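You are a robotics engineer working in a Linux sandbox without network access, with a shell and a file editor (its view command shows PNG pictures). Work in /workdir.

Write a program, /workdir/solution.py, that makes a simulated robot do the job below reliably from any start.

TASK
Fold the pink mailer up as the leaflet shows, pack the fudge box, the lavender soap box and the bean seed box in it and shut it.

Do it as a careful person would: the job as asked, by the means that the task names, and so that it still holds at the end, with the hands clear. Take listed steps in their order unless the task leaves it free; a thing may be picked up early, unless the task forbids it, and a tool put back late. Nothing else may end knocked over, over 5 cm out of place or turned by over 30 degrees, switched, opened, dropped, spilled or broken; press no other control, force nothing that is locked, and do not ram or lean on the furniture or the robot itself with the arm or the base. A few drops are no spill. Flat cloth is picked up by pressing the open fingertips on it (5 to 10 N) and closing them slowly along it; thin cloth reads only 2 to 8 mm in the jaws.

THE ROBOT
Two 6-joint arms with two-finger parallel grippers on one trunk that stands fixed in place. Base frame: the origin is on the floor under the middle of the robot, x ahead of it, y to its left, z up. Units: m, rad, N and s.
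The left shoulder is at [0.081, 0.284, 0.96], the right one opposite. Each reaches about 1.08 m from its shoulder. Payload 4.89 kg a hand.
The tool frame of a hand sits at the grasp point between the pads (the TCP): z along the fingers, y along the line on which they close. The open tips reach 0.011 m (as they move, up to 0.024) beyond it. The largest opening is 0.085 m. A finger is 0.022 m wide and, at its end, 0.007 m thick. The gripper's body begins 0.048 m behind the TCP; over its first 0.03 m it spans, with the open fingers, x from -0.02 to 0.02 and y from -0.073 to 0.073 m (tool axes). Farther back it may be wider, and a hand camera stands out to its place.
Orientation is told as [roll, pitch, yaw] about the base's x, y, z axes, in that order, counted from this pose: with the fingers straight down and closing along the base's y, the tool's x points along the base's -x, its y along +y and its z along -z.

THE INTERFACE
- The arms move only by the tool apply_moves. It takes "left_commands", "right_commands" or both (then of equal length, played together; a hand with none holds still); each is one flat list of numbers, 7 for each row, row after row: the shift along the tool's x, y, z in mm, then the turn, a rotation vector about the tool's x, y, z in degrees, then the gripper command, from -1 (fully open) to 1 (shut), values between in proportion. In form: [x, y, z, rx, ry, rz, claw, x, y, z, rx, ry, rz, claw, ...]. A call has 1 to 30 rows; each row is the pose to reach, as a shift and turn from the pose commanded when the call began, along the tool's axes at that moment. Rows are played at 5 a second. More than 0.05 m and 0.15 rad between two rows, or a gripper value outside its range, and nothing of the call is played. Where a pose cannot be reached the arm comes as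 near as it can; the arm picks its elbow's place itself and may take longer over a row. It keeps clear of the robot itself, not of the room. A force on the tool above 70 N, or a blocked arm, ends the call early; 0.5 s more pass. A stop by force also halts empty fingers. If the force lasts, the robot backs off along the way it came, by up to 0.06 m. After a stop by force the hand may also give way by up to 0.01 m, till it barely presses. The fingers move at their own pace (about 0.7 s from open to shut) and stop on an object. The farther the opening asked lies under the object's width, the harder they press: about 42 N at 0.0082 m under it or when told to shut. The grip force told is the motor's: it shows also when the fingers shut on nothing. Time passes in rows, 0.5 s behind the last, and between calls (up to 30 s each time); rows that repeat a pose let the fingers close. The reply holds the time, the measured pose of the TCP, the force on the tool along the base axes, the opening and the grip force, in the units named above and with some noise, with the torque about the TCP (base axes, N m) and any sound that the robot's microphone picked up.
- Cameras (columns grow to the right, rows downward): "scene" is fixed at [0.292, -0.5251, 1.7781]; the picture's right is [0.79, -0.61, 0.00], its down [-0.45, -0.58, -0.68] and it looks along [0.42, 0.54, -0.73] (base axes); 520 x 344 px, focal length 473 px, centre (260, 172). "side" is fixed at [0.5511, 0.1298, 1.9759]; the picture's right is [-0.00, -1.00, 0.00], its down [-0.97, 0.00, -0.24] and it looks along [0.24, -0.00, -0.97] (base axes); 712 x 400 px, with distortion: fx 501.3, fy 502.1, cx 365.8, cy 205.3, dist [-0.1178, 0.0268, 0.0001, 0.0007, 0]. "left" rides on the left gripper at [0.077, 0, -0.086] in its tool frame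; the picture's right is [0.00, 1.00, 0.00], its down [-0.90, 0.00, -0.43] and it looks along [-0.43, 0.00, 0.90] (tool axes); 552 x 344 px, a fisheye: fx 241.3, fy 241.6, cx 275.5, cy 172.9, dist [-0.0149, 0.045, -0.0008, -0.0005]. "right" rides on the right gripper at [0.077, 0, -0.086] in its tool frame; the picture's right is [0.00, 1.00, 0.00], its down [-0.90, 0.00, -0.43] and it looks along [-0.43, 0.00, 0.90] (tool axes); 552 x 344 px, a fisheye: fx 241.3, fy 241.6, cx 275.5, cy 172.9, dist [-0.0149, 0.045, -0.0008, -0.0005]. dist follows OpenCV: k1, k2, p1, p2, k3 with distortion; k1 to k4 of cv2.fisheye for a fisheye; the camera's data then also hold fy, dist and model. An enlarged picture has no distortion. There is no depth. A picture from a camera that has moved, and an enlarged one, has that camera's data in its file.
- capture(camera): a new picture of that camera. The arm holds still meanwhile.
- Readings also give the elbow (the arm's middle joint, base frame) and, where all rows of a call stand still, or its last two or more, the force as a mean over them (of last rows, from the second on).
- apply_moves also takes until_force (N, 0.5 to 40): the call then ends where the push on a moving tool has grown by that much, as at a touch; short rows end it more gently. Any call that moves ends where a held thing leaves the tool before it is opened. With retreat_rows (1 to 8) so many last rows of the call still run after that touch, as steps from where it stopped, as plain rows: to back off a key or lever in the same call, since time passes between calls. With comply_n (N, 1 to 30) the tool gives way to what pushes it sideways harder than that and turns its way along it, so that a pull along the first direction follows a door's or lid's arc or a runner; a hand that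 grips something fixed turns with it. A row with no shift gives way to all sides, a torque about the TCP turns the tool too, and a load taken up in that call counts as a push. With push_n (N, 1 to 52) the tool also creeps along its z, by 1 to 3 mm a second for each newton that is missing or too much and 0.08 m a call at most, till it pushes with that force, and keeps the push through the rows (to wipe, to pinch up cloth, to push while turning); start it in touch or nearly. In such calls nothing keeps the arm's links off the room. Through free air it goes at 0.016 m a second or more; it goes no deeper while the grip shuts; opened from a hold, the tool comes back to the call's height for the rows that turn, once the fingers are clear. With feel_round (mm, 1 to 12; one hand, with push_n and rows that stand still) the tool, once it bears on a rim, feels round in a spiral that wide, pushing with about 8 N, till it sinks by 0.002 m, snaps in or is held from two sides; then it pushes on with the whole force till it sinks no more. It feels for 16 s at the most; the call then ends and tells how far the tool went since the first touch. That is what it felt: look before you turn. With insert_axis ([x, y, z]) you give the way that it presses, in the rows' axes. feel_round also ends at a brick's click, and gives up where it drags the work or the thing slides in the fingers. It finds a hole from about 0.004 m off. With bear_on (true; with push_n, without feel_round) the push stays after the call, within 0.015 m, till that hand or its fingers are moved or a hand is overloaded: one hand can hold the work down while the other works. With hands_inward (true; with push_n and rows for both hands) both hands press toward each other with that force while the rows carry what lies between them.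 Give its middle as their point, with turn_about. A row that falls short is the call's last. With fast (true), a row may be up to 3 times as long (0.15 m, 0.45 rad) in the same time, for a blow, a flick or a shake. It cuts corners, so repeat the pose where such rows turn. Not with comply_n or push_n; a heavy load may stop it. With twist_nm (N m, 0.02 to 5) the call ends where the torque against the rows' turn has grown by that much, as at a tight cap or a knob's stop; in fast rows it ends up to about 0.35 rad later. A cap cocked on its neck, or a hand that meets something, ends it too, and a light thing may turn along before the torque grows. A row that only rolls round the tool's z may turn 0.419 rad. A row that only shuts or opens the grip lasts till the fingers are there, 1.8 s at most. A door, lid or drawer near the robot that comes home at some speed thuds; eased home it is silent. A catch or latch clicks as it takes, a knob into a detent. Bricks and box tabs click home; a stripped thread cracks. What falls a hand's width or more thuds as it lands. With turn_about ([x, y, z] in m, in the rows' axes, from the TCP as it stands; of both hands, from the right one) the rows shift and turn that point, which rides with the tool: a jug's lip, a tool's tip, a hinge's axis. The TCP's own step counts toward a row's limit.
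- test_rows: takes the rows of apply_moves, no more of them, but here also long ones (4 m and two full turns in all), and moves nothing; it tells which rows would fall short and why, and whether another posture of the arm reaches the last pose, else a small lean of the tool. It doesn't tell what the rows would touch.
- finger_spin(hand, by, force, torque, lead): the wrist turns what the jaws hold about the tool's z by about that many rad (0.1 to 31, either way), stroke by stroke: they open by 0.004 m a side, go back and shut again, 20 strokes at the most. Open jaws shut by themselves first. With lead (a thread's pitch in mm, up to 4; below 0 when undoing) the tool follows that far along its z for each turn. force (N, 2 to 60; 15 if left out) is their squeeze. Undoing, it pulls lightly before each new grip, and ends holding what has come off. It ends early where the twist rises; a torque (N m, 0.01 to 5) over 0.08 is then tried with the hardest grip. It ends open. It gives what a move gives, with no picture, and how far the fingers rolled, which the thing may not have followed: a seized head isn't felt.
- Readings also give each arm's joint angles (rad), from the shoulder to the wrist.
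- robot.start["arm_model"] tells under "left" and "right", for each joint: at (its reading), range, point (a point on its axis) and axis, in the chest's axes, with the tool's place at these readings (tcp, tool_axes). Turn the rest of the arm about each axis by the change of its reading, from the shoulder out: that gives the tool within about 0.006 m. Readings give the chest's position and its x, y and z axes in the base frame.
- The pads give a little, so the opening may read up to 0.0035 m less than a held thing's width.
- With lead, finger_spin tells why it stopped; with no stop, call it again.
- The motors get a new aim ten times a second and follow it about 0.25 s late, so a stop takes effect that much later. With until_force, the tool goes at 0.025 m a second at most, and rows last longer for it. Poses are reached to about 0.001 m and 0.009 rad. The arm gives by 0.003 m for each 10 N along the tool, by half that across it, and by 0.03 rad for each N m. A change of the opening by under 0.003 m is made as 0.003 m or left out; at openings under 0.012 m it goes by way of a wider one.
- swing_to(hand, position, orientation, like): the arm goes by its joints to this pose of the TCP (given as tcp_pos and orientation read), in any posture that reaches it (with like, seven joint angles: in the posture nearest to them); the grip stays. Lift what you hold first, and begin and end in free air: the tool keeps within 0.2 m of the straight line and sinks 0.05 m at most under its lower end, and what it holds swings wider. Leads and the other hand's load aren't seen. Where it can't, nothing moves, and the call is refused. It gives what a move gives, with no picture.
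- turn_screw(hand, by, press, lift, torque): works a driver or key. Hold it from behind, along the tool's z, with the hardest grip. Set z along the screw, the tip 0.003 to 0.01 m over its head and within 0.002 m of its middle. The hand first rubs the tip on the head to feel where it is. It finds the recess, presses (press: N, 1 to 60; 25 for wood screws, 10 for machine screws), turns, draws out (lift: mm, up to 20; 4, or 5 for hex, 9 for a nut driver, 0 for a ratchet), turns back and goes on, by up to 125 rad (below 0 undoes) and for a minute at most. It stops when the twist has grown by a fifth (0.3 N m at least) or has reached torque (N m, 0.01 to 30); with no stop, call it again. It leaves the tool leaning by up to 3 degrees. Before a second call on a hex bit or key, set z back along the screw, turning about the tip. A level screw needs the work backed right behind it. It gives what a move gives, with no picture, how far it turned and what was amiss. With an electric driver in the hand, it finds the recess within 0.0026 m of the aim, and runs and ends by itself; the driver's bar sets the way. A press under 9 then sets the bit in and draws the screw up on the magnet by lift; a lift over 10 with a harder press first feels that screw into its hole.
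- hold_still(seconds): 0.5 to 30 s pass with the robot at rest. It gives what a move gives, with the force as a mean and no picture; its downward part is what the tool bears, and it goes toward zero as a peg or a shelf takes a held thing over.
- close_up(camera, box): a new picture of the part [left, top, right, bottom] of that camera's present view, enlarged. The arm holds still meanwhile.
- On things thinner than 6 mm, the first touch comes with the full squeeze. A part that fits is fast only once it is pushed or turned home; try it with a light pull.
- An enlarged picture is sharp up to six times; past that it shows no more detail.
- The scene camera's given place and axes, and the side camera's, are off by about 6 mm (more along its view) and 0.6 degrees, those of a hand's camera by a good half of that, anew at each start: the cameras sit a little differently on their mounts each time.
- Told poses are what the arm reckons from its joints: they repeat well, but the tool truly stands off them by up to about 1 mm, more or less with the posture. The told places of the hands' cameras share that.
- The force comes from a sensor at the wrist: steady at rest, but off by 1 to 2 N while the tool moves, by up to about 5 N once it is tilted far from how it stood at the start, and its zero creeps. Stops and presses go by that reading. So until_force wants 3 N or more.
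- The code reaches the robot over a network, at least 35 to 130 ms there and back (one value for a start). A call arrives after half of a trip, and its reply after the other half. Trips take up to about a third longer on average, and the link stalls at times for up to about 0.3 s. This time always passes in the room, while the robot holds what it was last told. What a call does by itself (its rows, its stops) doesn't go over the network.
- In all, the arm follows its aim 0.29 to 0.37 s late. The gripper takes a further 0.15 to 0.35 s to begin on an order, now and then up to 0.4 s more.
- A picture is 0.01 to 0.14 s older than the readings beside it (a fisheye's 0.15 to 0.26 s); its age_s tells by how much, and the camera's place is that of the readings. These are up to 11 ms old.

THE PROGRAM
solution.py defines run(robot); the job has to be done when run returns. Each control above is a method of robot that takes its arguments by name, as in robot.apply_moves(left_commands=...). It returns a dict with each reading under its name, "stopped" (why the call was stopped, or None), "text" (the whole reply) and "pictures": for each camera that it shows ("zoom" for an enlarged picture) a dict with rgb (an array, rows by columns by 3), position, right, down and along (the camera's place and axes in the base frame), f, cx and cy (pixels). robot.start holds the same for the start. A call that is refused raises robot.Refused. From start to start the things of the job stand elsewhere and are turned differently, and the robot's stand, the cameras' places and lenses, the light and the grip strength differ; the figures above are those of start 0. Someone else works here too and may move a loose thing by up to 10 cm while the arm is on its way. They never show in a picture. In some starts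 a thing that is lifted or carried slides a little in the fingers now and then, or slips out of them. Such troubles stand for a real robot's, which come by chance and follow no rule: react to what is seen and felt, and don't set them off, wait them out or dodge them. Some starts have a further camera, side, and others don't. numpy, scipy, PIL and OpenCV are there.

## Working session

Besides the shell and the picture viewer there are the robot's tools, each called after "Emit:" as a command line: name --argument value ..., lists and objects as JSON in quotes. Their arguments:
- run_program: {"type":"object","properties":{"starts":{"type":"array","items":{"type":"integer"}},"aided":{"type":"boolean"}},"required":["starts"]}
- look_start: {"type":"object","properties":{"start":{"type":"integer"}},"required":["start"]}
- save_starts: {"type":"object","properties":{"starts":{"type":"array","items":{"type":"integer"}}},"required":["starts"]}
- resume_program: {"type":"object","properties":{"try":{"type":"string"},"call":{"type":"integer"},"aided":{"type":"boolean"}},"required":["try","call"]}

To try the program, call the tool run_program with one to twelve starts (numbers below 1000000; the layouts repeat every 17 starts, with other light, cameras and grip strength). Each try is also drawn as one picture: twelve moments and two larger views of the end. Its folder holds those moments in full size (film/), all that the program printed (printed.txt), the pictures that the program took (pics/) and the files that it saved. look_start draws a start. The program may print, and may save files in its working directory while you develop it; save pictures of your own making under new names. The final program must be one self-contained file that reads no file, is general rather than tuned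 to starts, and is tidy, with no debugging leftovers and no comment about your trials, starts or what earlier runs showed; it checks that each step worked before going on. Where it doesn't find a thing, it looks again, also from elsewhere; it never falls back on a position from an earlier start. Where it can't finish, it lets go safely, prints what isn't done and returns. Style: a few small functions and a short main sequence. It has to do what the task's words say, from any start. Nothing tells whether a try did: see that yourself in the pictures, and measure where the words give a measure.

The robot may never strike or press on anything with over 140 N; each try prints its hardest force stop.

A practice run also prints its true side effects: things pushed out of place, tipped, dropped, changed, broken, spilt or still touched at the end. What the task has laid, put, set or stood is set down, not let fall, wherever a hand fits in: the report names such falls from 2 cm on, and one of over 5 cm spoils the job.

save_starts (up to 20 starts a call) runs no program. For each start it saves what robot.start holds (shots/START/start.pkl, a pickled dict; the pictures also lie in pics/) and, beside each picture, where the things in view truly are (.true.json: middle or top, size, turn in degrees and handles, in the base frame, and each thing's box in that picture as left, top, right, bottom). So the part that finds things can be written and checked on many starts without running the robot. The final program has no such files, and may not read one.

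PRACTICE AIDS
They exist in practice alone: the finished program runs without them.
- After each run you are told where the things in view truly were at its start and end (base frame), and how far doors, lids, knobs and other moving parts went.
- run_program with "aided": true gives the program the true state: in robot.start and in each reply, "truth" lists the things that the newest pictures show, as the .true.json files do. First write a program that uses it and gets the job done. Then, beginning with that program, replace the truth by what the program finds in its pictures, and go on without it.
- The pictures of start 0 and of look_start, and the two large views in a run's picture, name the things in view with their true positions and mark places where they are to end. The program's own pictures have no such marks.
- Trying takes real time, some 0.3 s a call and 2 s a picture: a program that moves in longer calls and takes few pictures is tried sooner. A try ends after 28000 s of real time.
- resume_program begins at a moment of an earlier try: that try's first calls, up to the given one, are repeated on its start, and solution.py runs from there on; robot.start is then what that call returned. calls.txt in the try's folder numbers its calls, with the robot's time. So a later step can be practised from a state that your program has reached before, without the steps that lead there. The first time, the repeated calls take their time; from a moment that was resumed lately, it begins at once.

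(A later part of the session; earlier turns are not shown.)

```bash
cd /workdir; cat dev/p3.py dev/p4.py
```

```text
# ---------------------------------------------------------------- the table and the small boxes

SHOULDER = np.array([420, 60])          # the right arm's upright axis
REACH = 905                             # how far from it the wrist may go
SIDE_SPOTS = np.array([(u, v) for u in range(280, 461, 20) for v in range(690, 931, 20)])

Grip = namedtuple("Grip", "side frame tilt width")      # the jaws close along the frame's U


def in_reach(side, point):
    return np.linalg.norm(point[:2] - SHOULDER * [side, 1]) < REACH


def room(spots, points):
    return cdist(np.atleast_2d(spots)[:, :2], np.array(points)[:, :2]).min(axis=1)


def rims(rig, but=None):
    """Points on the outlines of the small boxes."""
    return np.vstack([placed(rig.items[item.name], item.shape.points) for item in ITEMS if item is not but])


def feel(rig, side, start, end, frame=ORIGIN):
    """Feels along a line with the shut fingers; gives where their tip met something, or None."""
    start = np.array(start, float)
    rig.go(side, [Pose(start + 70 * Z, UPRIGHT), Pose(start, UPRIGHT)], frame=frame)
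    missed = rig.go(side, [Pose(end, UPRIGHT)], frame=frame, step=4, until_force=4)
    tip = rig.pose(side, frame, measured=True).tip
    rig.go(side, [Pose(start, UPRIGHT), Pose(start + 110 * Z, UPRIGHT)], frame=frame)
    return None if missed else tip


def feel_table(rig):
    """Measures the height of the table top and the place of its front edge, away from all things."""
    things = np.vstack([placed(rig.box, BLANK.points), rig.box, rims(rig)])
    tops = []
    for side in HAND:
        spots = SIDE_SPOTS * [side, 1]
        u, v = spots[np.argmax(room(spots, things) - 0.2 * spots[:, 1])]
        tops.append(feel(rig, side, (u, v, 30), (u, v, -40)))
    u = max(range(-440, -200, 40), key=lambda u: room((u, 560), things))
    edge = feel(rig, -1, (u, 500, -12), (u, 690, -12))
    require(all(tip is not None for tip in (*tops, edge)), "the table was not felt")
    rig.floor[2] += np.mean(tops, axis=0)[2] + 0.3
    rig.edge = edge[1] + 11


def choose_grip(rig, side, item):
    """The grip on a small box that has room for the fingers and leans least; across its width if that will do."""
    place = rig.items[item.name]
    bearing = np.degrees(np.arctan2(side * SHOULDER[0] - place[0], place[1] - SHOULDER[1]))
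    grips = []
    for quarter, width in enumerate((item.width, item.length)):
        frame = (*place[:2], bearing + wrap(place[2] + 90 * quarter - bearing, 180))
        cramped = room(placed(frame, np.outer([-1, 1], U) * (width / 2 + 12)), rims(rig, item)).min() < 13
        grips += [((cramped, tilt + quarter), Grip(side, frame, tilt, width)) for tilt in range(0, 40, 4)
                  if in_reach(side, placed(frame, -260 * sincos(tilt)[0] * V))]
    require(grips, f"the {item.name} is out of reach")
    return min(grips)[1]


def holding(grip, place, height, gap):
    """The pose, in the table's frame, of a grip on a small box whose bottom is at a height."""
    axes = yaw(place[2]) @ lean(grip.tilt, -V, -V)
    return Pose(placed(place, (height + 6 + 8 * sincos(grip.tilt)[0]) * Z), axes, grip.width + gap)


def carry(rig, grip, route, height, bottom):
    """Takes a small box up to a height, through the places of a route, and sets it down at the last.
    Tells whether it got there in the fingers."""
    def go(place, z, gap, rows=1, **options):
        return rig.go(grip.side, [holding(grip, place, z, gap)] * rows, frame=ORIGIN, **options)

    def held():
        return abs(rig.opening(grip.side) - grip.width + 1.5) < 4.5

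    go(grip.frame, 70, 11)
    go(grip.frame, 22, 11)
    done = go(grip.frame, 0, 11, step=6, until_force=7) and go(grip.frame, 0, -10, rows=5) and held()
    if done:
        way = [holding(grip, place, height, -10) for place in (grip.frame, *route)]
        done = rig.go(grip.side, way, frame=ORIGIN, step=25, turn=6, carrying=True) and held()
        if done:
            go(route[-1], bottom, -10, step=6, until_force=6)
        rig.go(grip.side, [rig.pose(grip.side)._replace(gap=grip.width + 6)] * 4, frame=ORIGIN)
    rig.rise([grip.side], 110)
    return done


def make_room(rig, item, swept):
    """Moves a small box aside if it lies near the swept points or cannot be taken upright across its width.
    Gives the grip that takes it from where it then lies."""
    for _ in range(8):
        grip = choose_grip(rig, find_item(rig, item), item)
        if grip.tilt == 0 and grip.width == item.width and room(grip.frame, swept) > 100:
            return grip
        spots = np.array([spot for spot in SIDE_SPOTS * [grip.side, 1] if in_reach(grip.side, spot + [0, 30])])
        free = np.minimum(room(spots, swept) - 115, room(spots, rims(rig, item)) - 70)
        goal = (*spots[np.argmax(10 * np.minimum(free, 0) - room(spots, [grip.frame]))], grip.frame[2])
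        if carry(rig, grip, [goal], 24, 0):
            rig.items[item.name] = np.array(goal)
    raise Unfinished(f"the {item.name} could not be moved out of the way")


# ---------------------------------------------------------------- bringing the blank to the table's edge

def notch(side, u, v, *normals):
    """A corner cut into the blank's outline: its point and the ways that its two edges face."""
    return np.array([side * u, v, 0]), np.array([unit([side * a, b, 0]) for a, b in normals])


FRONT_NOTCH, BACK_NOTCH, WING_NOTCH, TUCK_NOTCH = [
    {s: notch(s, *corner) for s in HAND} for corner in
    [(143.7, -55, (1, 0), (0, -1)), (143.7, 55, (1, 0), (0, 1)), (105.1, 121, (0.5, 0.87), (0.77, -0.64)), (86.8, 213.3, (1, 0), (0.33, 0.94))]]
CAGES = [(FRONT_NOTCH[s], far[-s]) for far in (BACK_NOTCH, TUCK_NOTCH) for s in HAND] + [(WING_NOTCH[1], WING_NOTCH[-1])]
MIDDLE = -15        # u of the place where the mailer is folded
OVER_EDGE = 28      # how far behind the table's edge the middle of its base then lies
SET_BACK = 50       # how much further back it is packed
DEPTH = 385         # how far behind the edge the blank may be swung, short of the leaflet


def fingers_in(notches, place, play):
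    """Where two upright fingers stand in two notches of the blank, by side."""
    tips = []
    for corner, normals in notches:
        normals = placed((0, 0, place[2]), normals)[:, :2]
        tips.append(placed(place, corner) + [*np.linalg.solve(normals, abs(normals) @ [6.5, 11] + play), -2.8])
    return dict(zip((-1, 1), sorted(tips, key=lambda tip: tip[0])))


def swing_route(rig):
    """Places that take the blank to the middle of the table and turn it square."""
    def station(turn):
        outline = placed((0, 0, turn), BLANK.points)
        return np.array([MIDDLE + 50 * sincos(turn)[0], rig.edge + DEPTH - outline[:, 1].max(), turn])

    first = station(rig.box[2])
    corner = [rig.box[0], first[1], first[2]]
    turns = np.linspace(first[2], 0, int(abs(first[2]) / 3) + 2)
    return [*np.linspace(rig.box, corner, 5), *np.linspace(corner, first, 5)[1:-1], *map(station, turns)]


def cage_range(rig, notches, route):
    """How many places of a route two fingers in a pair of notches can take the blank through: they have to
    stay apart and in reach, and must not run up against the table's edge."""
    stands = [fingers_in(notches, place, 4) for place in route]
    for count, (last, tips) in enumerate(zip(stands[:1] + stands, stands)):
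        if tips[1][0] - tips[-1][0] < 150 or any(
                not in_reach(s, tips[s] - 10 * V) or last[s][1] < rig.edge - 4 < tips[s][1] for s in HAND):
            return count
    return len(route)


def slide(rig, notches, route, play):
    """Sets two fingers down in notches of the blank and takes it along a route between them."""
    def move(places, play, height=0, **options):
        return rig.move({s: [Pose(fingers_in(notches, place, play)[s] + height * Z, UPRIGHT) for place in places] for s in HAND},
                        ORIGIN, **options)

    move(route[:1], 5, 110)
    move(route[:1], 5, 24)
    if move(route[:1], 5, 4, step=6, until_force=6):
        move(route[:1], 5, step=3)
        move([route[0], *route], play, step=10)
        move(route[-1:], 5)
    rig.rise(HAND, 110)


def bring_to_edge(rig):
    """Turns the blank square and pushes it until its front hangs over the table's edge."""
    goal = np.array([MIDDLE, rig.edge + OVER_EDGE, 0])
    for _ in range(12):
        off = rig.box - goal
        if abs(off[0]) < 30 and abs(off[1]) < 3 and abs(off[2]) < 1:
            return
        if abs(off[0]) < 25 and 0 < off[1] < 120 and abs(off[2]) < 6:
            notches, route, play = (BACK_NOTCH[1], BACK_NOTCH[-1]), [rig.box, goal + off[0] * U], [2, 0]
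        else:
            route, play = swing_route(rig), 2.5
            notches = max(CAGES, key=lambda notches: cage_range(rig, notches, route))
            route = route[:cage_range(rig, notches, route)]
            require(route, "the mailer is out of reach")
        slide(rig, notches, route, np.array(play))
        rig.box = route[-1]
        find_mailer(rig, BLANK)
    raise Unfinished("the mailer could not be brought to the table's edge")


# ---------------------------------------------------------------- folding the tray

FINGERS = np.array([(x * a, y * b, -z) for z in np.arange(0, 70, 1.5) for a in HAND for b in HAND for x, y in
                    ([(11, 6.5), (8, np.interp(z, [0, 5.7], [6.5, 13.5]))] if z < 39 else
                     [(19.5, 13.5), (13.5, np.interp(z, [39, 47, 88], [13.5, 29, 63]))])])     # the shut fingers, from their tip
STOOPED = lean(12, -V, -V)


def swing(start, toward, angle):
    """The direction of a panel that has turned by an angle, and the direction in which it goes on turning."""
    s, c = sincos(angle)
    return c * start + s * toward, c * toward - s * start


def against(axes, point, along, push, margin, length):
    """The pose in which a length of the shut fingers lies against a panel at a point, a margin short of its end."""
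    fingers = FINGERS[FINGERS[:, 2] > -length] @ axes.T
    return Pose(point - push * (CARD + (fingers[fingers @ along < margin] @ push).max()), axes)


def squared(axes):
    """The same direction of the fingers, rolled so that the pads' width lies across U."""
    x = np.cross(U, axes[:, 2])
    return tool_axes(axes[:, 2], x * np.sign(x @ axes[:, 0]))


def stand_by(rig, *sides):
    """Lifts the hands off the mailer and takes them aside."""
    rig.rise(sides, 115)
    rig.move({s: [Pose([s * 230, -30, 170], UPRIGHT)] for s in sides})


def hold_down(rig, side, u, v, gap, axes=STOOPED):
    rig.go(side, [Pose([u, v - 15, 110], axes, gap), Pose([u, v, 12], axes, gap)])
    rig.go(side, [Pose([u, v, -10], axes, gap)], step=6)


def measure(rig, thing):
    """Measures the mailer's place and takes the hands aside again; gives the views."""
    views = find_mailer(rig, thing)
    stand_by(rig, *HAND)
    return views


def make_sure(rig, step, thing, points, panels):
    """Does a step, and again if card is still seen at points that its panels should have left."""
    for _ in range(3):
        step(rig)
        if not any(sticks_out(rig, view, point) for view in measure(rig, thing) for point in points):
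            return
    raise Unfinished(f"the {panels} would not stay folded")


def fold(rig, side, stroke, dwell, back, step=8):
    """Bends a panel too far, holds it till the crease takes and lets it spring back."""
    rig.go(side, stroke, step=step)
    rig.wait(dwell)
    rig.go(side, back, step=20)


def raise_back_wall(rig):
    """Tips the blank over the table's edge to get a finger under the lid, then folds the back wall far over."""
    low, flat = lean(60, -V, -Z), lean(50, U, Z)
    behind = squared(lean(45, 1.2 * V + U, Z)) @ yaw(135)

    def hold(v, z):
        return Pose([0, v, z] - 11 * low[:, 0], low, FULL_GAP)

    def under_lid(angle):
        along, push = swing(V, Z, angle)
        return Pose([62, 54, CARD] + 195 * along - push * (CARD + 11 * along[2] + max(25 * push[2], -8 * push[2])), flat)

    def on_wall(angle):
        along, push = swing(V, Z, angle)
        return against(behind, [15, 54, CARD] + np.interp(angle, [100, 152], [58, 50]) * along, along, push, 0, 20)

    rig.move({-1: [hold(-100, 120), hold(-100, 12)], 1: [Pose([150, 250, z], flat) for z in (120, 12)]})
    rig.go(-1, [hold(-100, -12)], step=5)
    rig.go(1, [Pose([62, 250, 12], flat)], step=25)
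    rig.go(-1, [hold(-100, 10), hold(-60, 25), hold(-12, 25)], step=12)
    rig.go(-1, [hold(-12, -11)], step=6)
    fold(rig, 1, map(under_lid, range(15, 136, 10)), 3, map(under_lid, [*range(125, 70, -10), 60]), step=18)
    rig.go(1, [Pose([170, 170, 150], flat), Pose([170, 120, 60], behind), Pose([40, 115, 45], behind), on_wall(55)])
    fold(rig, 1, map(on_wall, (70, 85, 100, 115, 130, 135, 140, 146, 152)), 12, map(on_wall, (135, 120, 105, 90, 70)))
    rig.move({-1: [hold(-12, 15), hold(-60, 120)], 1: [Pose([180, 105, 60], behind)]})
    stand_by(rig, *HAND)


def raise_front_wall(rig):
    axes = squared(lean(50, U - V, -Z))

    def on_wall(angle):
        along, push = swing(-V, Z, angle)
        return against(axes, [25, -54, CARD] + 53 * along, along, push, 9.3, 60)

    rig.go(1, [Pose(tip, axes) for tip in ([90, -135, 60], [40, -130, 10], [30, -128, -22])])
    hold_down(rig, -1, 0, 28, FULL_GAP)
    fold(rig, 1, map(on_wall, (-8, 10, 30, 50, 70, 90, 110, 130, 135, 140, 146, 152)), 12,
         [*map(on_wall, (130, 110, 90, 70)), Pose([150, -130, 90], axes)])
    stand_by(rig, *HAND)


def fold_ear_pair(rig, side):
    """Folds in the ears of the back wall and the front wall on one side."""
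    def on_ear(end, angle, radius):
        up, inward = swing(end * V, Z, 85)
        along, push = swing(side * U, inward, angle)
        axes = lean(52, side * U - V * np.interp(angle, [60, 150], [0, 0.5]) * (end > 0), -V)
        s, c = np.abs(sincos(angle))
        return Pose([94.8 * side, 54 * end, CARD] + 13 * up + radius * along - push * (CARD + 11 * c + 5 * s), axes)

    hold_down(rig, -side, -28 * side, 5, 70)
    outside = lean(52, side * U, -V)
    for end in (1, -1):
        rig.go(side, [Pose([168 * side, 88 * end, 80], outside), on_ear(end, -30, 42)])
        fold(rig, side, [on_ear(end, a, max(38, 41 - a / 23)) for a in (*range(0, 141, 20), 155)], 3,
             [on_ear(end, a, r) for a, r in ((135, 39), (115, 40), (95, 41), (65, 42))], step=10)
        rig.go(side, [Pose([170 * side, 0, 80], outside)])
    stand_by(rig, *HAND)


def straighten_walls(rig):
    """Pushes the back and front walls upright again after the ears have been folded."""
    def go(*tips, step=40):
        rig.go(1, [Pose(tip, lean(35, U, -V)) for tip in tips], step=step)

    hold_down(rig, -1, -28, 5, 70)
    go([190, 60, 150], [190, 130, 205], [60, 130, 205], [60, 90, 205])
    go([60, 36, 205], step=15)
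    go([60, 90, 205], [190, 100, 205], [190, -90, 100], [80, -90, 48])
    go([80, -61, 48], step=8)
    go([80, -80, 48], [150, -95, 80], step=20)
    stand_by(rig, *HAND)


def fold_ears(rig):
    fold_ear_pair(rig, -1)
    fold_ear_pair(rig, 1)
    straighten_walls(rig)


def raise_side(rig, side):
    """Lifts a side flap where it hangs over the table's edge, then stands it up from outside."""
    hinge, front = np.array([98.3 * side, 0, CARD]), lean(50, -V, -Z)
    clear = rig.edge - placed(rig.box, [203 * side, 0, 0])[1] - 9

    def under(angle):
        along, push = swing(side * U, Z, angle)
        return against(front, hinge + clear * V + 105 * along, -V, push, 51 + clear, 70)

    def beside(angle, tilt):
        along, push = swing(side * U, Z, angle)
        return against(lean(tilt, side * U + V / 4, -V), hinge + 112 * along, along, push, 17.5, 39)

    rig.go(side, [*[Pose([203 * side, v, z], front) for v, z in ((-100, 90), (-75, -5), (-65, -30))], under(-4)])
    fold(rig, side, map(under, (0, 10, 25, 40, 55, 70, 85)), 0.5,
         [*map(under, (65, 45, 25)), Pose([240 * side, -90, 60], front)], step=12)
    rig.go(side, [Pose([255 * side, 0, 60], UPRIGHT), beside(28, 50)._replace(tip=[245 * side, 0, 45]), beside(28, 50)])
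    rig.go(side, [beside(*pair) for pair in ((45, 47), (55, 42), (65, 33), (78, 18), (90, 0))], step=15)


def roll_side(rig, side):
    """Rolls the inner wall over the ears, pinches both walls and pulls down till the tabs click. Keeps hold."""
    def rolling(angle, gap):
        along, push = swing(Z, -side * U, angle)
        point = [98.3 * side, 0, 64.3] + 7 * swing(Z, -side * U, angle / 2)[0] + 45 * along - CARD * push
        finger = np.interp(angle, [25, 35, 90, 100], [13.5, 6.5, 6.5, 0])
        return Pose(point + side * (gap / 2 + finger) * U - np.interp(angle, [25, 35], [6, 0]) * Z, UPRIGHT, gap)

    def astride(z, gap):
        return Pose([side * min(100.3 - gap / 2, 94.8), 0, z], UPRIGHT, gap)

    rig.go(side, [rolling(*pair) for pair in ((10, 0), (25, 0), (40, 0), (55, 25), (70, 50), (85, 60))], step=8)
    rig.go(side, [rolling(*pair) for pair in ((100, 56), (115, 49), (130, 42))], step=5)
    rig.heard = ""
    for _ in range(3):
        rig.go(side, [astride(*pair) for pair in ((28, 38), (18, 35), (9, 31))], step=4)
        rig.go(side, [astride(*pair) for pair in ((9, 26), (9, 22), (10, 18), (11, 14), (12, 10), (12, 6), (12, 6), (12, 6))])
        for z in (4, -1, -6, -10):
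            if rig.heard.count("click") < 2:
                rig.go(side, [astride(z, 6)], step=2.5)
        height = rig.pose(side, rig.box, measured=True).tip[2]
        rig.go(side, [astride(height - 2, 6)], step=4)
        if rig.heard.count("click") >= 2:
            return
        rig.go(side, [astride(max(height, 4), gap) for gap in (6, 14, 22, 31, 31)])
    raise Unfinished(f"the {HAND[side]} tabs did not lock")


def set_back(rig):
    """Takes the tray by its side walls from the edge onto the table."""
    held = {s: rig.pose(s, rig.box) for s in HAND}
    shifts = (6 * Z, 6 * Z + SET_BACK * V, 2 * Z + SET_BACK * V)
    rig.move({s: [held[s]._replace(tip=held[s].tip + shift) for shift in shifts] for s in HAND}, step=12)
    rig.move({s: [rig.pose(s, rig.box)._replace(gap=21)] * 3 for s in HAND})
    rig.box = np.r_[placed(rig.box, SET_BACK * V)[:2], rig.box[2]]
    stand_by(rig, *HAND)


def fold_tray(rig):
    make_sure(rig, raise_back_wall, FLAPS, [(115, 175, 0)], "back wall")
    make_sure(rig, raise_front_wall, FLAPS, [(125, -95, 0)], "front wall")
    make_sure(rig, fold_ears, FLAPS, [(128, 63, 35), (128, -63, 35)], "ears")
    hold_down(rig, -1, -100, -8, 70, UPRIGHT)
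    raise_side(rig, 1)
    roll_side(rig, 1)
    stand_by(rig, -1)
    raise_side(rig, -1)
    roll_side(rig, -1)
    set_back(rig)
```

```bash
cd /workdir; cat dev/p5.py dev/dbg.py; cat dev/lg dev/res dev/sm
```

```text
# ---------------------------------------------------------------- the lid

LID_HINGE = np.array([0, 56.3, 64.4])
LID_LENGTH = 104.5


def on_lid(angle, u, radius=LID_LENGTH):
    """A point of the lid when it is swung forward from upright by an angle."""
    return LID_HINGE + u * U + radius * swing(Z, -V, angle)[0]


def fold_wing(rig, side):
    """Rolls a wing of the upright lid forward with one finger and pinches it flat against the lid."""
    axes = lean(55, side * U, -Z)
    finger = FINGERS[FINGERS[:, 2] > -25] @ axes.T
    finger = np.vstack([finger[finger[:, 1] < 0], np.outer([11, -11], axes[:, 0])])

    def rolling(angle, gap):
        along, push = swing(side * U, -V, angle)
        return Pose([86.8 * side, 57.8 + gap / 2, 102] + 32 * along - push * (CARD + (finger @ push).max()), axes, gap)

    hold_down(rig, -side, -12 * side, -8, 62)
    rig.go(side, [Pose([210 * side, 0, 150], axes), Pose([210 * side, 100, 130], axes), rolling(-25, 0)])
    rig.go(side, [rolling(*pair) for pair in ((0, 0), (25, 10), (50, 30), (75, 50), (100, 60))], step=10)
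    pinch = [Pose([62 * side, 55.8, 102], axes, gap) for gap in [14] + [8] * 28]
    fold(rig, side, [rolling(120, 55), rolling(140, 40), rolling(155, 25), *pinch, rolling(155, 25)], 0.5,
         [rolling(135, 45), rolling(110, 60), rolling(80, 60), Pose([200 * side, 41, 162], axes, 60)], step=6)
    rig.go(-side, [Pose([-12 * side, -8, 12], STOOPED, 62), Pose([-12 * side, -25, 115], STOOPED, 62)])
    stand_by(rig, *HAND)


def fold_wings(rig):
    fold_wing(rig, -1)
    fold_wing(rig, 1)


def hold_rim(rig):
    """Holds the tray down by its left wall, clear of the lid."""
    axes = lean(28, -U, -U)
    rig.go(-1, [Pose([-140, -8, 120], axes, 55), Pose([-100, -8, 75], axes, 55)])
    rig.go(-1, [Pose([-97.5, -8, 54], axes, 55)], step=5)


def free_rim(rig):
    rig.go(-1, [Pose(tip, lean(28, -U, -U), 55) for tip in ([-101, -8, 75], [-170, -8, 130])], step=20)
    stand_by(rig, *HAND)


def fold_tuck(rig):
    """Pinches the tuck from above and turns it forward while the lid leans back."""
    def holding_tuck(angle, tilt, gap=0, radius=26):
        axes = lean(tilt, -V, U)
        return Pose(on_lid(angle, 25) - radius * axes[:, 2], axes, gap)

    hold_rim(rig)
    rig.go(1, [Pose([200, 0, 280], UPRIGHT, 60), holding_tuck(-2, 0, 60, 110), holding_tuck(-2, 0, 60, 30), holding_tuck(-2, 0, 30)])
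    rig.go(1, [holding_tuck(-2, 0)] * 5)
    rig.go(1, [holding_tuck(-2 - 50 * k, 58 * k) for k in np.linspace(0.1, 1, 10)], step=10, turn=5)
    rig.wait(5)
    require(rig.opening(1) > 1.2, "the tuck did not fold")
    rig.go(1, [holding_tuck(-52 + 27 * k, 58 - 22 * k) for k in np.linspace(0.2, 1, 5)], step=10, turn=5)
    rig.go(1, [holding_tuck(-25, 36, 40)] * 3 + [holding_tuck(-25, 36, 40, 90)])
    free_rim(rig)


def fold_lid_flaps(rig):
    measure(rig, TRAY)
    make_sure(rig, fold_wings, TRAY, [(122, 58, 122)], "wings")
    fold_tuck(rig)


def bring_lid_forward(rig):
    """Pushes the lid over from behind, so that it stays leaning over the tray."""
    axes = lean(20, U, -V)

    def behind(angle):
        return against(axes, on_lid(angle, 15, 90), *swing(Z, -V, angle), 14.5, 30)

    rig.go(1, [Pose([180, 60, 200], axes), Pose([150, 145, 150], axes), behind(-42)])
    fold(rig, 1, map(behind, range(-35, 71, 15)), 2, [*map(behind, (55, 40, 25)), Pose([15, 40, 190], axes)], step=14)


def close_lid(rig):
    """With one finger on the lid and one on the tuck, bends the tuck under, steers it in and pushes the lid down."""
    def lid_point(angle):
        return on_lid(angle, 15, LID_LENGTH - 45) - CARD * swing(Z, -V, angle)[1]

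    def astride(angle, bend, away=0):
        along, push = swing(Z, -V, angle + bend)
        ends = np.array([lid_point(angle), on_lid(angle, 15) + 36 * along - CARD * push])
        axes = tool_axes(np.cross(ends[0] - ends[1], U), U)
        return Pose(ends.mean(axis=0) - away * axes[:, 2], axes, np.linalg.norm(ends[0] - ends[1]))

    def pushing(angle, tilt, gap):
        return Pose(lid_point(angle) - gap / 2 * swing(V, Z, tilt)[0], lean(tilt, -V, U), gap)

    rig.go(1, [astride(36, 62, 35), astride(36, 62)], step=20)
    rig.go(1, [astride(*pair) for pair in ((42, 75), (47, 98), (50, 119))], step=5, turn=5)
    rig.go(1, [astride(angle, 119) for angle in (55, 60, 64)], step=4)
    rig.go(1, [pushing(*triple) for triple in ((69, 22, 48), (73, 14, 51), (77, 7, 57), (82, 0, 68), (88, -3, 78))], step=3, turn=4)
    rig.go(1, [pushing(92, -3, 78)], step=2)
    rig.go(1, [Pose([15, -30, 95], UPRIGHT, 78), Pose([15, -34, 90], UPRIGHT), Pose([15, -34, 75], UPRIGHT)])
    rig.go(1, [Pose([15, -34, 62], UPRIGHT)], step=3)
    rig.wait(6)
    rig.rise([1], 150)


def lower_lid(rig):
    hold_rim(rig)
    bring_lid_forward(rig)
    close_lid(rig)
    free_rim(rig)


def shut(rig):
    make_sure(rig, lower_lid, TRAY, [(-80, -40, 104), (62, -77, 35)], "lid and its tuck")


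# ---------------------------------------------------------------- packing

def by_tray(rig, item):
    """The u and v, in the mailer's frame, of a small box that is in the tray or close beside it; else None."""
    views = measure(rig, TRAY)
    middle = patch(views, item.shape.colour, (rig.box[:2] - (200, 70), rig.box[:2] + (200, 70)), ITEM_HEIGHT)
    return None if middle is None else (middle - rig.box[:2]) @ yaw(rig.box[2])[:2, :2]


def flat_in_tray(rig, item, point):
    """Looks into the tray from above; gives the place of a small box if it lies flat on the bottom near a point."""
    views = look(rig, {1: gaze(np.array([0, -10, 0]), lean(4, -V, -V), 340)}, rig.box)
    middle = placed(rig.box, [*point, 0])[:2]
    raised = item.shape._replace(points=item.shape.points + 2 * CARD * Z)
    return spot(rig, views, raised, range(0, 180, 10), (middle - 15, middle + 15))


def draw(rig, point, goal):
    """Presses the fingertips on a small box that has fallen by a wall, and draws it away to a goal."""
    side, away = (1 if value > 0 else -1 for value in (point[0], goal[0] - point[0]))
    axes = lean(16, away * U, -V)
    start = np.array([point[0], np.clip(point[1], -28, 0), 0])
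    shift = np.r_[goal - point, 0]
    rig.go(side, [Pose(start + z * Z, axes) for z in (115, 70)])
    if not rig.go(side, [Pose(start + 12 * Z, axes)], step=5, until_force=4):
        tip = rig.pose(side, rig.box, measured=True).tip - 2.5 * Z
        rig.go(side, [Pose(tip, axes), Pose(tip + shift, axes)], step=6)
    stand_by(rig, side)


def pack(rig, item, u):
    """Sets a small box down in the tray, lengthwise from front to back; takes it up again if it falls on the way."""
    def at(*points):
        return [(*placed(rig.box, [*point, 0])[:2], rig.box[2]) for point in points]

    slot, set_down = np.array([u, -3]), False
    for _ in range(14):
        point = by_tray(rig, item)
        if point is None:
            grip = make_room(rig, item, placed(rig.box, TRAY.points))
            stand_by(rig, -grip.side)
            set_down = carry(rig, grip, at((230 * grip.side, -20), (u, -20), slot), 76, 2 * CARD)
        elif abs(point[0]) > 95:
            goal = np.array([225 * np.sign(point[0]), 0])
            draw(rig, point, goal)
            rig.items[item.name] = np.array(*at(goal))
        elif np.any(abs(point - slot) > (9, 14)) or (place := flat_in_tray(rig, item, point)) is None:
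            draw(rig, point, slot)
        elif not set_down and abs(turn := wrap(place[2] - rig.box[2], 180)) < 30:
            set_down = carry(rig, Grip(1, (*place[:2], rig.box[2] + turn), 0, item.width), at(slot), 8, 2 * CARD)
        else:
            rig.items[item.name] = place
            return
    raise Unfinished(f"the {item.name} could not be packed")


def spread(rig):
    """Opens the fingers between two packed boxes to make room for the third."""
    rig.go(1, [Pose([0, -20, 115], UPRIGHT), Pose([0, -3, 30], UPRIGHT)])
    if rig.go(1, [Pose([0, -3, 7], UPRIGHT)], step=5, until_force=6):
        rig.go(1, [Pose([0, -3, 7], UPRIGHT, gap) for gap in (*range(0, 49, 4), 48, 48, 48, 40, 40)])
    stand_by(rig, 1)


def pack_all(rig):
    pack(rig, ITEMS[0], -34)
    pack(rig, ITEMS[1], 34)
    spread(rig)
    pack(rig, ITEMS[2], 0)
    stand_by(rig, 1)


def clear_table(rig):
    """Moves the small boxes out of the way of the blank and the hands."""
    places = swing_route(rig) + [(MIDDLE, rig.edge + OVER_EDGE + v, 0) for v in (0, SET_BACK)]
    swept = np.vstack([placed(place, BLANK.points[::3]) for place in places])
    for item in ITEMS:
        if room(rig.items[item.name], swept) < 105:
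            make_room(rig, item, swept)


STEPS = [("finding the things", find_everything), ("feeling the table", feel_table), ("making room", clear_table),
         ("bringing the mailer to the edge", bring_to_edge), ("folding the tray", fold_tray),
         ("folding the lid's flaps", fold_lid_flaps), ("packing", pack_all), ("shutting the lid", shut)]


def let_go(rig):
    """Sets down whatever a hand still carries, opens the fingers a little and lifts the hands clear."""
    for side in HAND:
        with suppress(Unfinished, rig.robot.Refused):
            (u, v, _), axes, gap = rig.pose(side)
            if rig.opening(side) > gap + 6 > 20 and np.linalg.norm(rig.force(side)) < 8:
                rig.go(side, [Pose([u, v, 5], axes, gap)], frame=ORIGIN, step=6, until_force=6)
            rig.go(side, [rig.pose(side)._replace(gap=min(rig.opening(side) + 8, FULL_GAP))] * 4, frame=ORIGIN)
    for side in HAND:
        with suppress(Unfinished, rig.robot.Refused):
            rig.rise([side], 260)


def run(robot):
    rig = Rig(robot)
    for number, (_, step) in enumerate(STEPS):
        try:
            step(rig)
        except (Unfinished, robot.Refused) as trouble:
            let_go(rig)
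            print(f"Stopped: {trouble}. Not done: {', '.join(name for name, _ in STEPS[number:])}.")
            return


# ======== development only
import sys, time, json
np.set_printoptions(precision=1, suppress=True, linewidth=250)
LOG = open("log.txt", "w"); TRUE = {}; COUNT = [0]; T0 = time.time(); QUIET = [False]
def log(*a): LOG.write(" ".join(map(str, a)) + "\n"); LOG.flush()
def true_place(name):
    t = TRUE[name]; return np.array([-t["centre"][1] * 1000, t["centre"][0] * 1000, wrap(t["yaw"] + (90 if name == "pink mailer" else 0))])
def learn(r):
    for t in r.get("truth", []): TRUE[t["name"]] = t
def where():
    f = sys._getframe(2); names = []
    while f:
        n = f.f_code.co_name
        if n == "run": break
        if n not in ("call", "play", "move", "go", "wait", "<listcomp>", "<dictcomp>", "<genexpr>", "<lambda>", "wrapped"): names.append(f"{n}:{f.f_lineno}" if not names else n)
        f = f.f_back
    return "<".join(names[:2])
class Counted:
    def __init__(s, robot): s._r = robot; s.start = robot.start; s.Refused = robot.Refused; learn(robot.start)
    def __getattr__(s, n):
        def f(**k):
            r = getattr(s._r, n)(**k); COUNT[0] += 1; learn(r)
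            if n == "capture": log(f"#{COUNT[0]} pic {k['camera']} " + json.dumps({m: true_place(m).round(1).tolist() for m in TRUE if m in ("pink mailer", "fudge box", "lavender soap box", "bean seed box")}))
            return r
        return f
_init, _call = Rig.__init__, Rig.call
def init(s, robot): _init(s, Counted(robot))
def call(s, control, **k):
    stop = _call(s, control, **k); r = s.reading; fr = ORIGIN if s.box is None else s.box
    t = f"#{COUNT[0]} {where()} t={r['time']:.0f}"
    for side in (-1, 1):
        if HAND[side] + "_commands" in k or np.linalg.norm(s.force(side)) > 4:
            t += f" | {HAND[side][0]} {s.pose(side, fr, True).tip} F{s.force(side)}" + (f" op{s.opening(side):.1f}" if s.opening(side) > 0.3 else "")
    if stop: t += " STOP " + stop[11:150].replace("the held thing left the tool; the commanded pose is now the measured one","LEFT")
    t += " ".join([""] + re.findall(r"heard:.*", r["text"]))
    if "pink mailer" in TRUE and s.box is not None:
        t += f" | box{true_place('pink mailer') - s.box} " + " ".join("".join(w[0] for w in x["name"].split()[2:]).upper() + f"={x['now']:.0f}" for x in TRUE.values() if "moves" in x and "mailer" in x["name"] and abs(x["now"]) > 1.5)
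    log(t); return stop
Rig.__init__, Rig.call = init, call
_spot = spot
def spot(rig, views, thing, turns, area):
    place = refine(rig, views, thing, search(views, thing, turns, area)); a = agreement(views, thing, place)
    name = ([i.name for i in ITEMS if i.shape.colour is thing.colour] + ["pink mailer"])[0]; e = ""
    if name in TRUE: e = place - true_place(name); e[2] = wrap(e[2], 360 if name == "pink mailer" else 180)
    log(f"   SEE {where()} {name} {place} agree {a:.2f} err {e}")
    return place if a > SEEN else None
def print(*a):
    log("PRINT", *a); __builtins__["print"](*a) if isinstance(__builtins__, dict) else __builtins__.print(*a)
def _mark(name):
    inner = globals()[name]
    def wrapped(rig, *a, **k):
        if rig.box is not None and rig.edge:
            log("STATE", name, COUNT[0], json.dumps(dict(floor=rig.floor.tolist(), edge=float(rig.edge), box=list(map(float, rig.box)), mount=[rig.mount[s].tolist() for s in HAND], items={n: list(map(float, p)) for n, p in rig.items.items()}, aim=[[np.asarray(x).tolist() for x in rig.aim[s]] for s in HAND])))
        return inner(rig, *a, **k)
    globals()[name] = wrapped
for _n in "make_room slide raise_back_wall raise_front_wall fold_ears fold_ear_pair fold_wings lower_lid draw straighten_walls find_mailer raise_side roll_side set_back fold_wing fold_tuck pack spread hold_rim close_lid".split():
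    if _n in globals(): _mark(_n)
def restore(robot, s):
    rig = Rig(robot); rig.floor = np.array(s["floor"]); rig.edge = s["edge"]; rig.box = np.array(s["box"]); rig.mount = dict(zip(HAND, map(np.array, s["mount"]))); rig.items = {n: np.array(p) for n, p in s["items"].items()}
    rig.aim = {side: (np.array(a[0]), np.array(a[1]), a[2]) for side, a in zip(HAND, s["aim"])}
    return rig

PROBES = dict(bw=(115,175,0), fw=(125,-95,0), be=(128,63,35), fe=(128,-63,35), wing=(122,58,122), lid=(-80,-40,104), tuck=(62,-77,35))
_measure = measure
def measure(rig, thing):
    views = _measure(rig, thing); t = ""
    for n, point in PROBES.items():
        points = point + np.array([[(u * np.sign(point[0]), v, 0) for v in (-5, 0, 5)] for u in (0, 40)])
        t += f" {n}=" + "/".join(f"{np.max(-np.diff(v.read(MAROON, v.pixels(placed(rig.box, points * [v.side, 1, 1])))[0], axis=0)):.0f}" for v in views)
    log("   PROBE", where(), t); return views
#!/bin/bash
# lg <run glob> [grep] [width]
cd /workdir; for d in $(ls -d runs/$1*); do echo "== $d"; cat $d/log.txt 2>/dev/null | grep -vE ' pic |^STATE' | grep -E "${2:-.}" | sed -E 's/\[ +/[/g; s/  +/ /g; s/ \]/]/g; s/ [LR][FB]E=(8[89]|9[01])//g' | cut -c1-${3:-200}; done
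#!/usr/bin/env python3
# res <run folder> <call> "<statements>"  -> solution.py that goes on from there
import sys,subprocess
run,call,body=sys.argv[1:4]
L=[l.split(' ',3) for l in open(f'/workdir/runs/{run}/log.txt') if l.startswith('STATE')]
st=[l for l in L if l[2]==call][0][3].strip()
open('/workdir/dev/_res.py','w').write(f'def run(robot):\n    rig = restore(robot, {st}); COUNT[0] = {call}\n    try:\n'+''.join('        '+x+'\n' for x in body.split('\n'))+'    except Unfinished as e: print("STOPPED", e)\n')
subprocess.run(['/workdir/dev/all','dbg.py','_res.py'])
#!/usr/bin/env python3
"""sm <run number>: one summary line per start"""
import re,glob,sys
for f in sorted(glob.glob(f'/workdir/runs/{sys.argv[1]}_*/log.txt'),key=lambda f:int(f.split('start')[1].split('/')[0])):
    L=open(f).read().split('\n'); calls=[l for l in L if l.startswith('#') and ' t=' in l]
    see=[l for l in L if 'SEE' in l]
    odd=[]
    for l in see[4:]:
        a=float(re.search(r'agree ([\d.]+)',l).group(1)); m=re.search(r'err \[(.*)\]',l)
        e=max(abs(float(x)) for x in m.group(1).split()) if m else 0
        if a<0.72 or e>2.6: odd.append(f"{l.split()[1].split(':')[0][:9]}/{l.split()[2][:4]}:{a:.2f},{e:.0f}")
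    n=lambda k:sum(l.startswith('STATE '+k+' ') for l in L)
    print(f.split('/')[3][4:],re.search(r't=\d+',calls[-1]).group(0),'slides',n('slide'),'steps',n('raise_back_wall'),n('raise_front_wall'),n('fold_ears'),n('fold_wings'),n('lower_lid'),'draw',n('draw'),
      'slips',sum('carry' in l and 'LEFT' in l for l in L),' '.join(re.findall(r'\b(?:L|TF)=-?\d+',calls[-1])),' '.join(odd),*[l[:90] for l in L if l.startswith('PRINT')])
```

```bash
cd /workdir; for s in 34 35 36 38 39 42 43 44 45 47 48 50; do echo == $s; grep PROBE runs/037_start$s/log.txt | grep -v by_tray | cut -c1-140; done
```

```text
== 34
   PROBE make_sure:675<fold_tray  bw=2/1 fw=56/54 be=66/74 fe=57/56 wing=68/75 lid=33/26 tuck=3/0
   PROBE make_sure:675<fold_tray  bw=1/0 fw=3/1 be=75/78 fe=53/61 wing=71/74 lid=33/31 tuck=1/-3
   PROBE make_sure:675<fold_tray  bw=2/2 fw=3/-0 be=16/13 fe=6/1 wing=71/69 lid=30/27 tuck=2/-2
   PROBE fold_lid_flaps:905  bw=0/0 fw=3/1 be=67/61 fe=3/-0 wing=65/65 lid=3/0 tuck=4/3
   PROBE make_sure:675<fold_lid_flaps  bw=-1/1 fw=2/2 be=1/2 fe=2/-1 wing=1/3 lid=2/-0 tuck=4/5
   PROBE make_sure:675<shut  bw=1/0 fw=3/3 be=2/3 fe=2/-1 wing=3/2 lid=1/0 tuck=5/3
== 35
   PROBE make_sure:675<fold_tray  bw=0/-1 fw=nan/nan be=76/74 fe=54/55 wing=74/76 lid=18/38 tuck=2/1
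   PROBE make_sure:675<fold_tray  bw=0/1 fw=4/2 be=80/82 fe=68/63 wing=77/81 lid=24/43 tuck=0/0
   PROBE make_sure:675<fold_tray  bw=2/1 fw=3/2 be=25/11 fe=4/-0 wing=80/73 lid=25/32 tuck=-1/0
   PROBE make_sure:675<fold_tray  bw=1/-0 fw=2/1 be=22/6 fe=5/0 wing=78/77 lid=22/41 tuck=2/1
   PROBE make_sure:675<fold_tray  bw=1/-1 fw=2/0 be=18/13 fe=4/-1 wing=74/72 lid=22/36 tuck=1/3
   PROBE fold_lid_flaps:905  bw=1/-1 fw=2/-1 be=72/69 fe=2/4 wing=72/73 lid=4/-0 tuck=5/-0
   PROBE make_sure:675<fold_lid_flaps  bw=1/-0 fw=1/-0 be=1/1 fe=3/2 wing=1/2 lid=2/-0 tuck=3/1
   PROBE make_sure:675<shut  bw=1/1 fw=4/nan be=-1/2 fe=1/3 wing=2/2 lid=1/0 tuck=3/0
== 36
   PROBE make_sure:675<fold_tray  bw=0/0 fw=61/51 be=77/70 fe=63/52 wing=75/71 lid=22/28 tuck=5/3
   PROBE make_sure:675<fold_tray  bw=1/-1 fw=3/-1 be=77/65 fe=70/60 wing=70/64 lid=23/23 tuck=-1/-0
   PROBE make_sure:675<fold_tray  bw=3/1 fw=4/1 be=28/9 fe=5/-2 wing=79/60 lid=26/25 tuck=-2/1
   PROBE make_sure:675<fold_tray  bw=-0/-0 fw=6/-1 be=18/8 fe=2/-1 wing=73/66 lid=18/23 tuck=-1/-1
   PROBE make_sure:675<fold_tray  bw=0/0 fw=-0/-1 be=19/10 fe=3/-2 wing=70/67 lid=22/25 tuck=-2/0
== 38
   PROBE make_sure:675<fold_tray  bw=1/1 fw=54/nan be=70/65 fe=55/52 wing=71/64 lid=27/33 tuck=2/6
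   PROBE make_sure:675<fold_tray  bw=2/5 fw=4/1 be=69/68 fe=46/54 wing=64/66 lid=26/33 tuck=2/-1
   PROBE make_sure:675<fold_tray  bw=2/3 fw=5/-1 be=8/1 fe=3/-2 wing=72/59 lid=32/29 tuck=-0/3
   PROBE fold_lid_flaps:905  bw=-0/5 fw=4/2 be=68/56 fe=-0/1 wing=71/59 lid=3/3 tuck=3/5
   PROBE make_sure:675<fold_lid_flaps  bw=1/2 fw=4/nan be=-1/1 fe=0/1 wing=-0/6 lid=0/2 tuck=5/1
   PROBE make_sure:675<shut  bw=1/4 fw=1/4 be=1/3 fe=1/0 wing=1/3 lid=1/3 tuck=1/2
== 39
   PROBE make_sure:675<fold_tray  bw=-1/2 fw=44/44 be=67/57 fe=47/44 wing=56/54 lid=19/26 tuck=3/1
   PROBE make_sure:675<fold_tray  bw=1/1 fw=5/7 be=69/61 fe=76/75 wing=57/58 lid=23/36 tuck=9/7
   PROBE make_sure:675<fold_tray  bw=1/2 fw=4/7 be=8/4 fe=6/3 wing=60/57 lid=24/33 tuck=7/7
   PROBE fold_lid_flaps:905  bw=0/2 fw=3/7 be=50/55 fe=1/3 wing=51/58 lid=3/4 tuck=6/8
   PROBE make_sure:675<fold_lid_flaps  bw=2/2 fw=4/6 be=0/0 fe=3/1 wing=1/-1 lid=4/3 tuck=4/7
   PROBE make_sure:675<shut  bw=1/0 fw=3/nan be=1/3 fe=2/1 wing=1/1 lid=2/2 tuck=-0/6
== 42
   PROBE make_sure:675<fold_tray  bw=2/3 fw=50/nan be=73/73 fe=52/45 wing=68/72 lid=16/32 tuck=-1/-1
   PROBE make_sure:675<fold_tray  bw=1/3 fw=8/3 be=73/74 fe=95/90 wing=69/71 lid=21/38 tuck=-3/8
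   PROBE make_sure:675<fold_tray  bw=1/-0 fw=8/0 be=24/40 fe=6/-4 wing=70/71 lid=26/35 tuck=-3/10
   PROBE make_sure:675<fold_tray  bw=-0/5 fw=9/0 be=23/33 fe=7/-4 wing=70/70 lid=25/30 tuck=-2/8
   PROBE make_sure:675<fold_tray  bw=1/2 fw=8/nan be=7/12 fe=7/-1 wing=67/69 lid=28/36 tuck=-2/11
   PROBE fold_lid_flaps:905  bw=0/2 fw=7/-2 be=67/63 fe=0/-1 wing=69/64 lid=3/1 tuck=3/7
   PROBE make_sure:675<fold_lid_flaps  bw=1/1 fw=5/-1 be=-2/1 fe=2/0 wing=0/2 lid=2/2 tuck=4/9
== 43
   PROBE make_sure:675<fold_tray  bw=-2/2 fw=42/nan be=62/70 fe=42/51 wing=53/67 lid=21/40 tuck=3/3
   PROBE make_sure:675<fold_tray  bw=-0/1 fw=-9/nan be=59/71 fe=67/68 wing=49/65 lid=22/59 tuck=9/6
   PROBE make_sure:675<fold_tray  bw=-1/2 fw=-10/nan be=-0/3 fe=-5/2 wing=53/67 lid=20/38 tuck=12/6
   PROBE fold_lid_flaps:905  bw=-2/1 fw=2/3 be=47/61 fe=1/1 wing=47/62 lid=5/-6 tuck=5/4
   PROBE make_sure:675<fold_lid_flaps  bw=-1/3 fw=2/nan be=-4/0 fe=0/2 wing=-5/-2 lid=2/-5 tuck=3/6
== 44
   PROBE make_sure:675<fold_tray  bw=3/1 fw=68/55 be=70/74 fe=64/57 wing=68/72 lid=23/32 tuck=3/1
   PROBE make_sure:675<fold_tray  bw=1/0 fw=15/-1 be=71/76 fe=58/61 wing=66/74 lid=18/38 tuck=1/-0
   PROBE make_sure:675<fold_tray  bw=2/-1 fw=13/1 be=12/11 fe=10/0 wing=64/66 lid=22/35 tuck=-0/-1
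   PROBE fold_lid_flaps:905  bw=2/0 fw=11/0 be=57/66 fe=1/0 wing=61/72 lid=1/-1 tuck=1/1
   PROBE make_sure:675<fold_lid_flaps  bw=1/0 fw=13/0 be=0/2 fe=2/1 wing=1/2 lid=2/3 tuck=3/-0
   PROBE make_sure:675<shut  bw=-2/1 fw=2/-0 be=0/3 fe=3/-1 wing=1/1 lid=2/1 tuck=2/1
== 45
   PROBE make_sure:675<fold_tray  bw=0/1 fw=63/nan be=77/73 fe=64/61 wing=79/78 lid=21/38 tuck=2/1
   PROBE make_sure:675<fold_tray  bw=-0/1 fw=3/nan be=75/78 fe=48/57 wing=75/77 lid=23/37 tuck=3/1
   PROBE make_sure:675<fold_tray  bw=1/1 fw=2/nan be=8/9 fe=4/-0 wing=86/74 lid=27/33 tuck=2/1
   PROBE fold_lid_flaps:905  bw=2/4 fw=3/nan be=71/67 fe=1/3 wing=73/66 lid=0/4 tuck=4/2
   PROBE make_sure:675<fold_lid_flaps  bw=0/3 fw=3/nan be=1/-1 fe=1/3 wing=-0/2 lid=1/2 tuck=2/3
   PROBE make_sure:675<shut  bw=1/2 fw=0/nan be=0/2 fe=1/3 wing=2/1 lid=2/2 tuck=2/2
== 47
   PROBE make_sure:675<fold_tray  bw=2/2 fw=nan/44 be=58/64 fe=46/47 wing=52/61 lid=6/37 tuck=1/-0
   PROBE make_sure:675<fold_tray  bw=2/2 fw=9/-3 be=62/67 fe=102/99 wing=54/61 lid=15/48 tuck=3/11
   PROBE make_sure:675<fold_tray  bw=0/2 fw=9/-3 be=24/6 fe=8/-4 wing=51/58 lid=6/40 tuck=3/10
   PROBE make_sure:675<fold_tray  bw=0/2 fw=nan/-2 be=27/5 fe=7/-4 wing=52/59 lid=5/40 tuck=1/9
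   PROBE make_sure:675<fold_tray  bw=1/1 fw=nan/-2 be=26/11 fe=9/-4 wing=56/57 lid=8/37 tuck=2/11
== 48
   PROBE make_sure:675<fold_tray  bw=1/-0 fw=53/55 be=72/76 fe=55/57 wing=66/75 lid=22/32 tuck=3/2
   PROBE make_sure:675<fold_tray  bw=2/0 fw=1/1 be=67/74 fe=55/62 wing=67/73 lid=19/35 tuck=1/-1
   PROBE make_sure:675<fold_tray  bw=3/0 fw=2/nan be=9/7 fe=5/3 wing=68/70 lid=28/33 tuck=4/-0
   PROBE fold_lid_flaps:905  bw=2/1 fw=2/2 be=51/71 fe=3/3 wing=60/69 lid=1/2 tuck=5/1
   PROBE make_sure:675<fold_lid_flaps  bw=4/2 fw=2/3 be=0/1 fe=4/2 wing=5/2 lid=3/1 tuck=5/2
   PROBE make_sure:675<shut  bw=3/2 fw=3/nan be=3/2 fe=3/2 wing=4/2 lid=1/1 tuck=4/2
== 50
   PROBE make_sure:675<fold_tray  bw=2/1 fw=50/nan be=62/56 fe=48/39 wing=51/52 lid=38/23 tuck=-1/2
   PROBE make_sure:675<fold_tray  bw=4/2 fw=9/nan be=63/54 fe=108/91 wing=54/48 lid=37/21 tuck=2/-1
   PROBE make_sure:675<fold_tray  bw=4/1 fw=8/nan be=3/3 fe=7/-4 wing=53/53 lid=37/25 tuck=-0/-4
   PROBE fold_lid_flaps:905  bw=-0/2 fw=4/nan be=54/47 fe=2/2 wing=59/47 lid=1/2 tuck=-1/2
   PROBE make_sure:675<fold_lid_flaps  bw=2/-0 fw=5/nan be=1/0 fe=2/-0 wing=2/3 lid=2/-0 tuck=-1/1
   PROBE make_sure:675<shut  bw=2/-2 fw=4/nan be=-0/1 fe=2/-1 wing=-0/3 lid=2/0 tuck=2/4
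```

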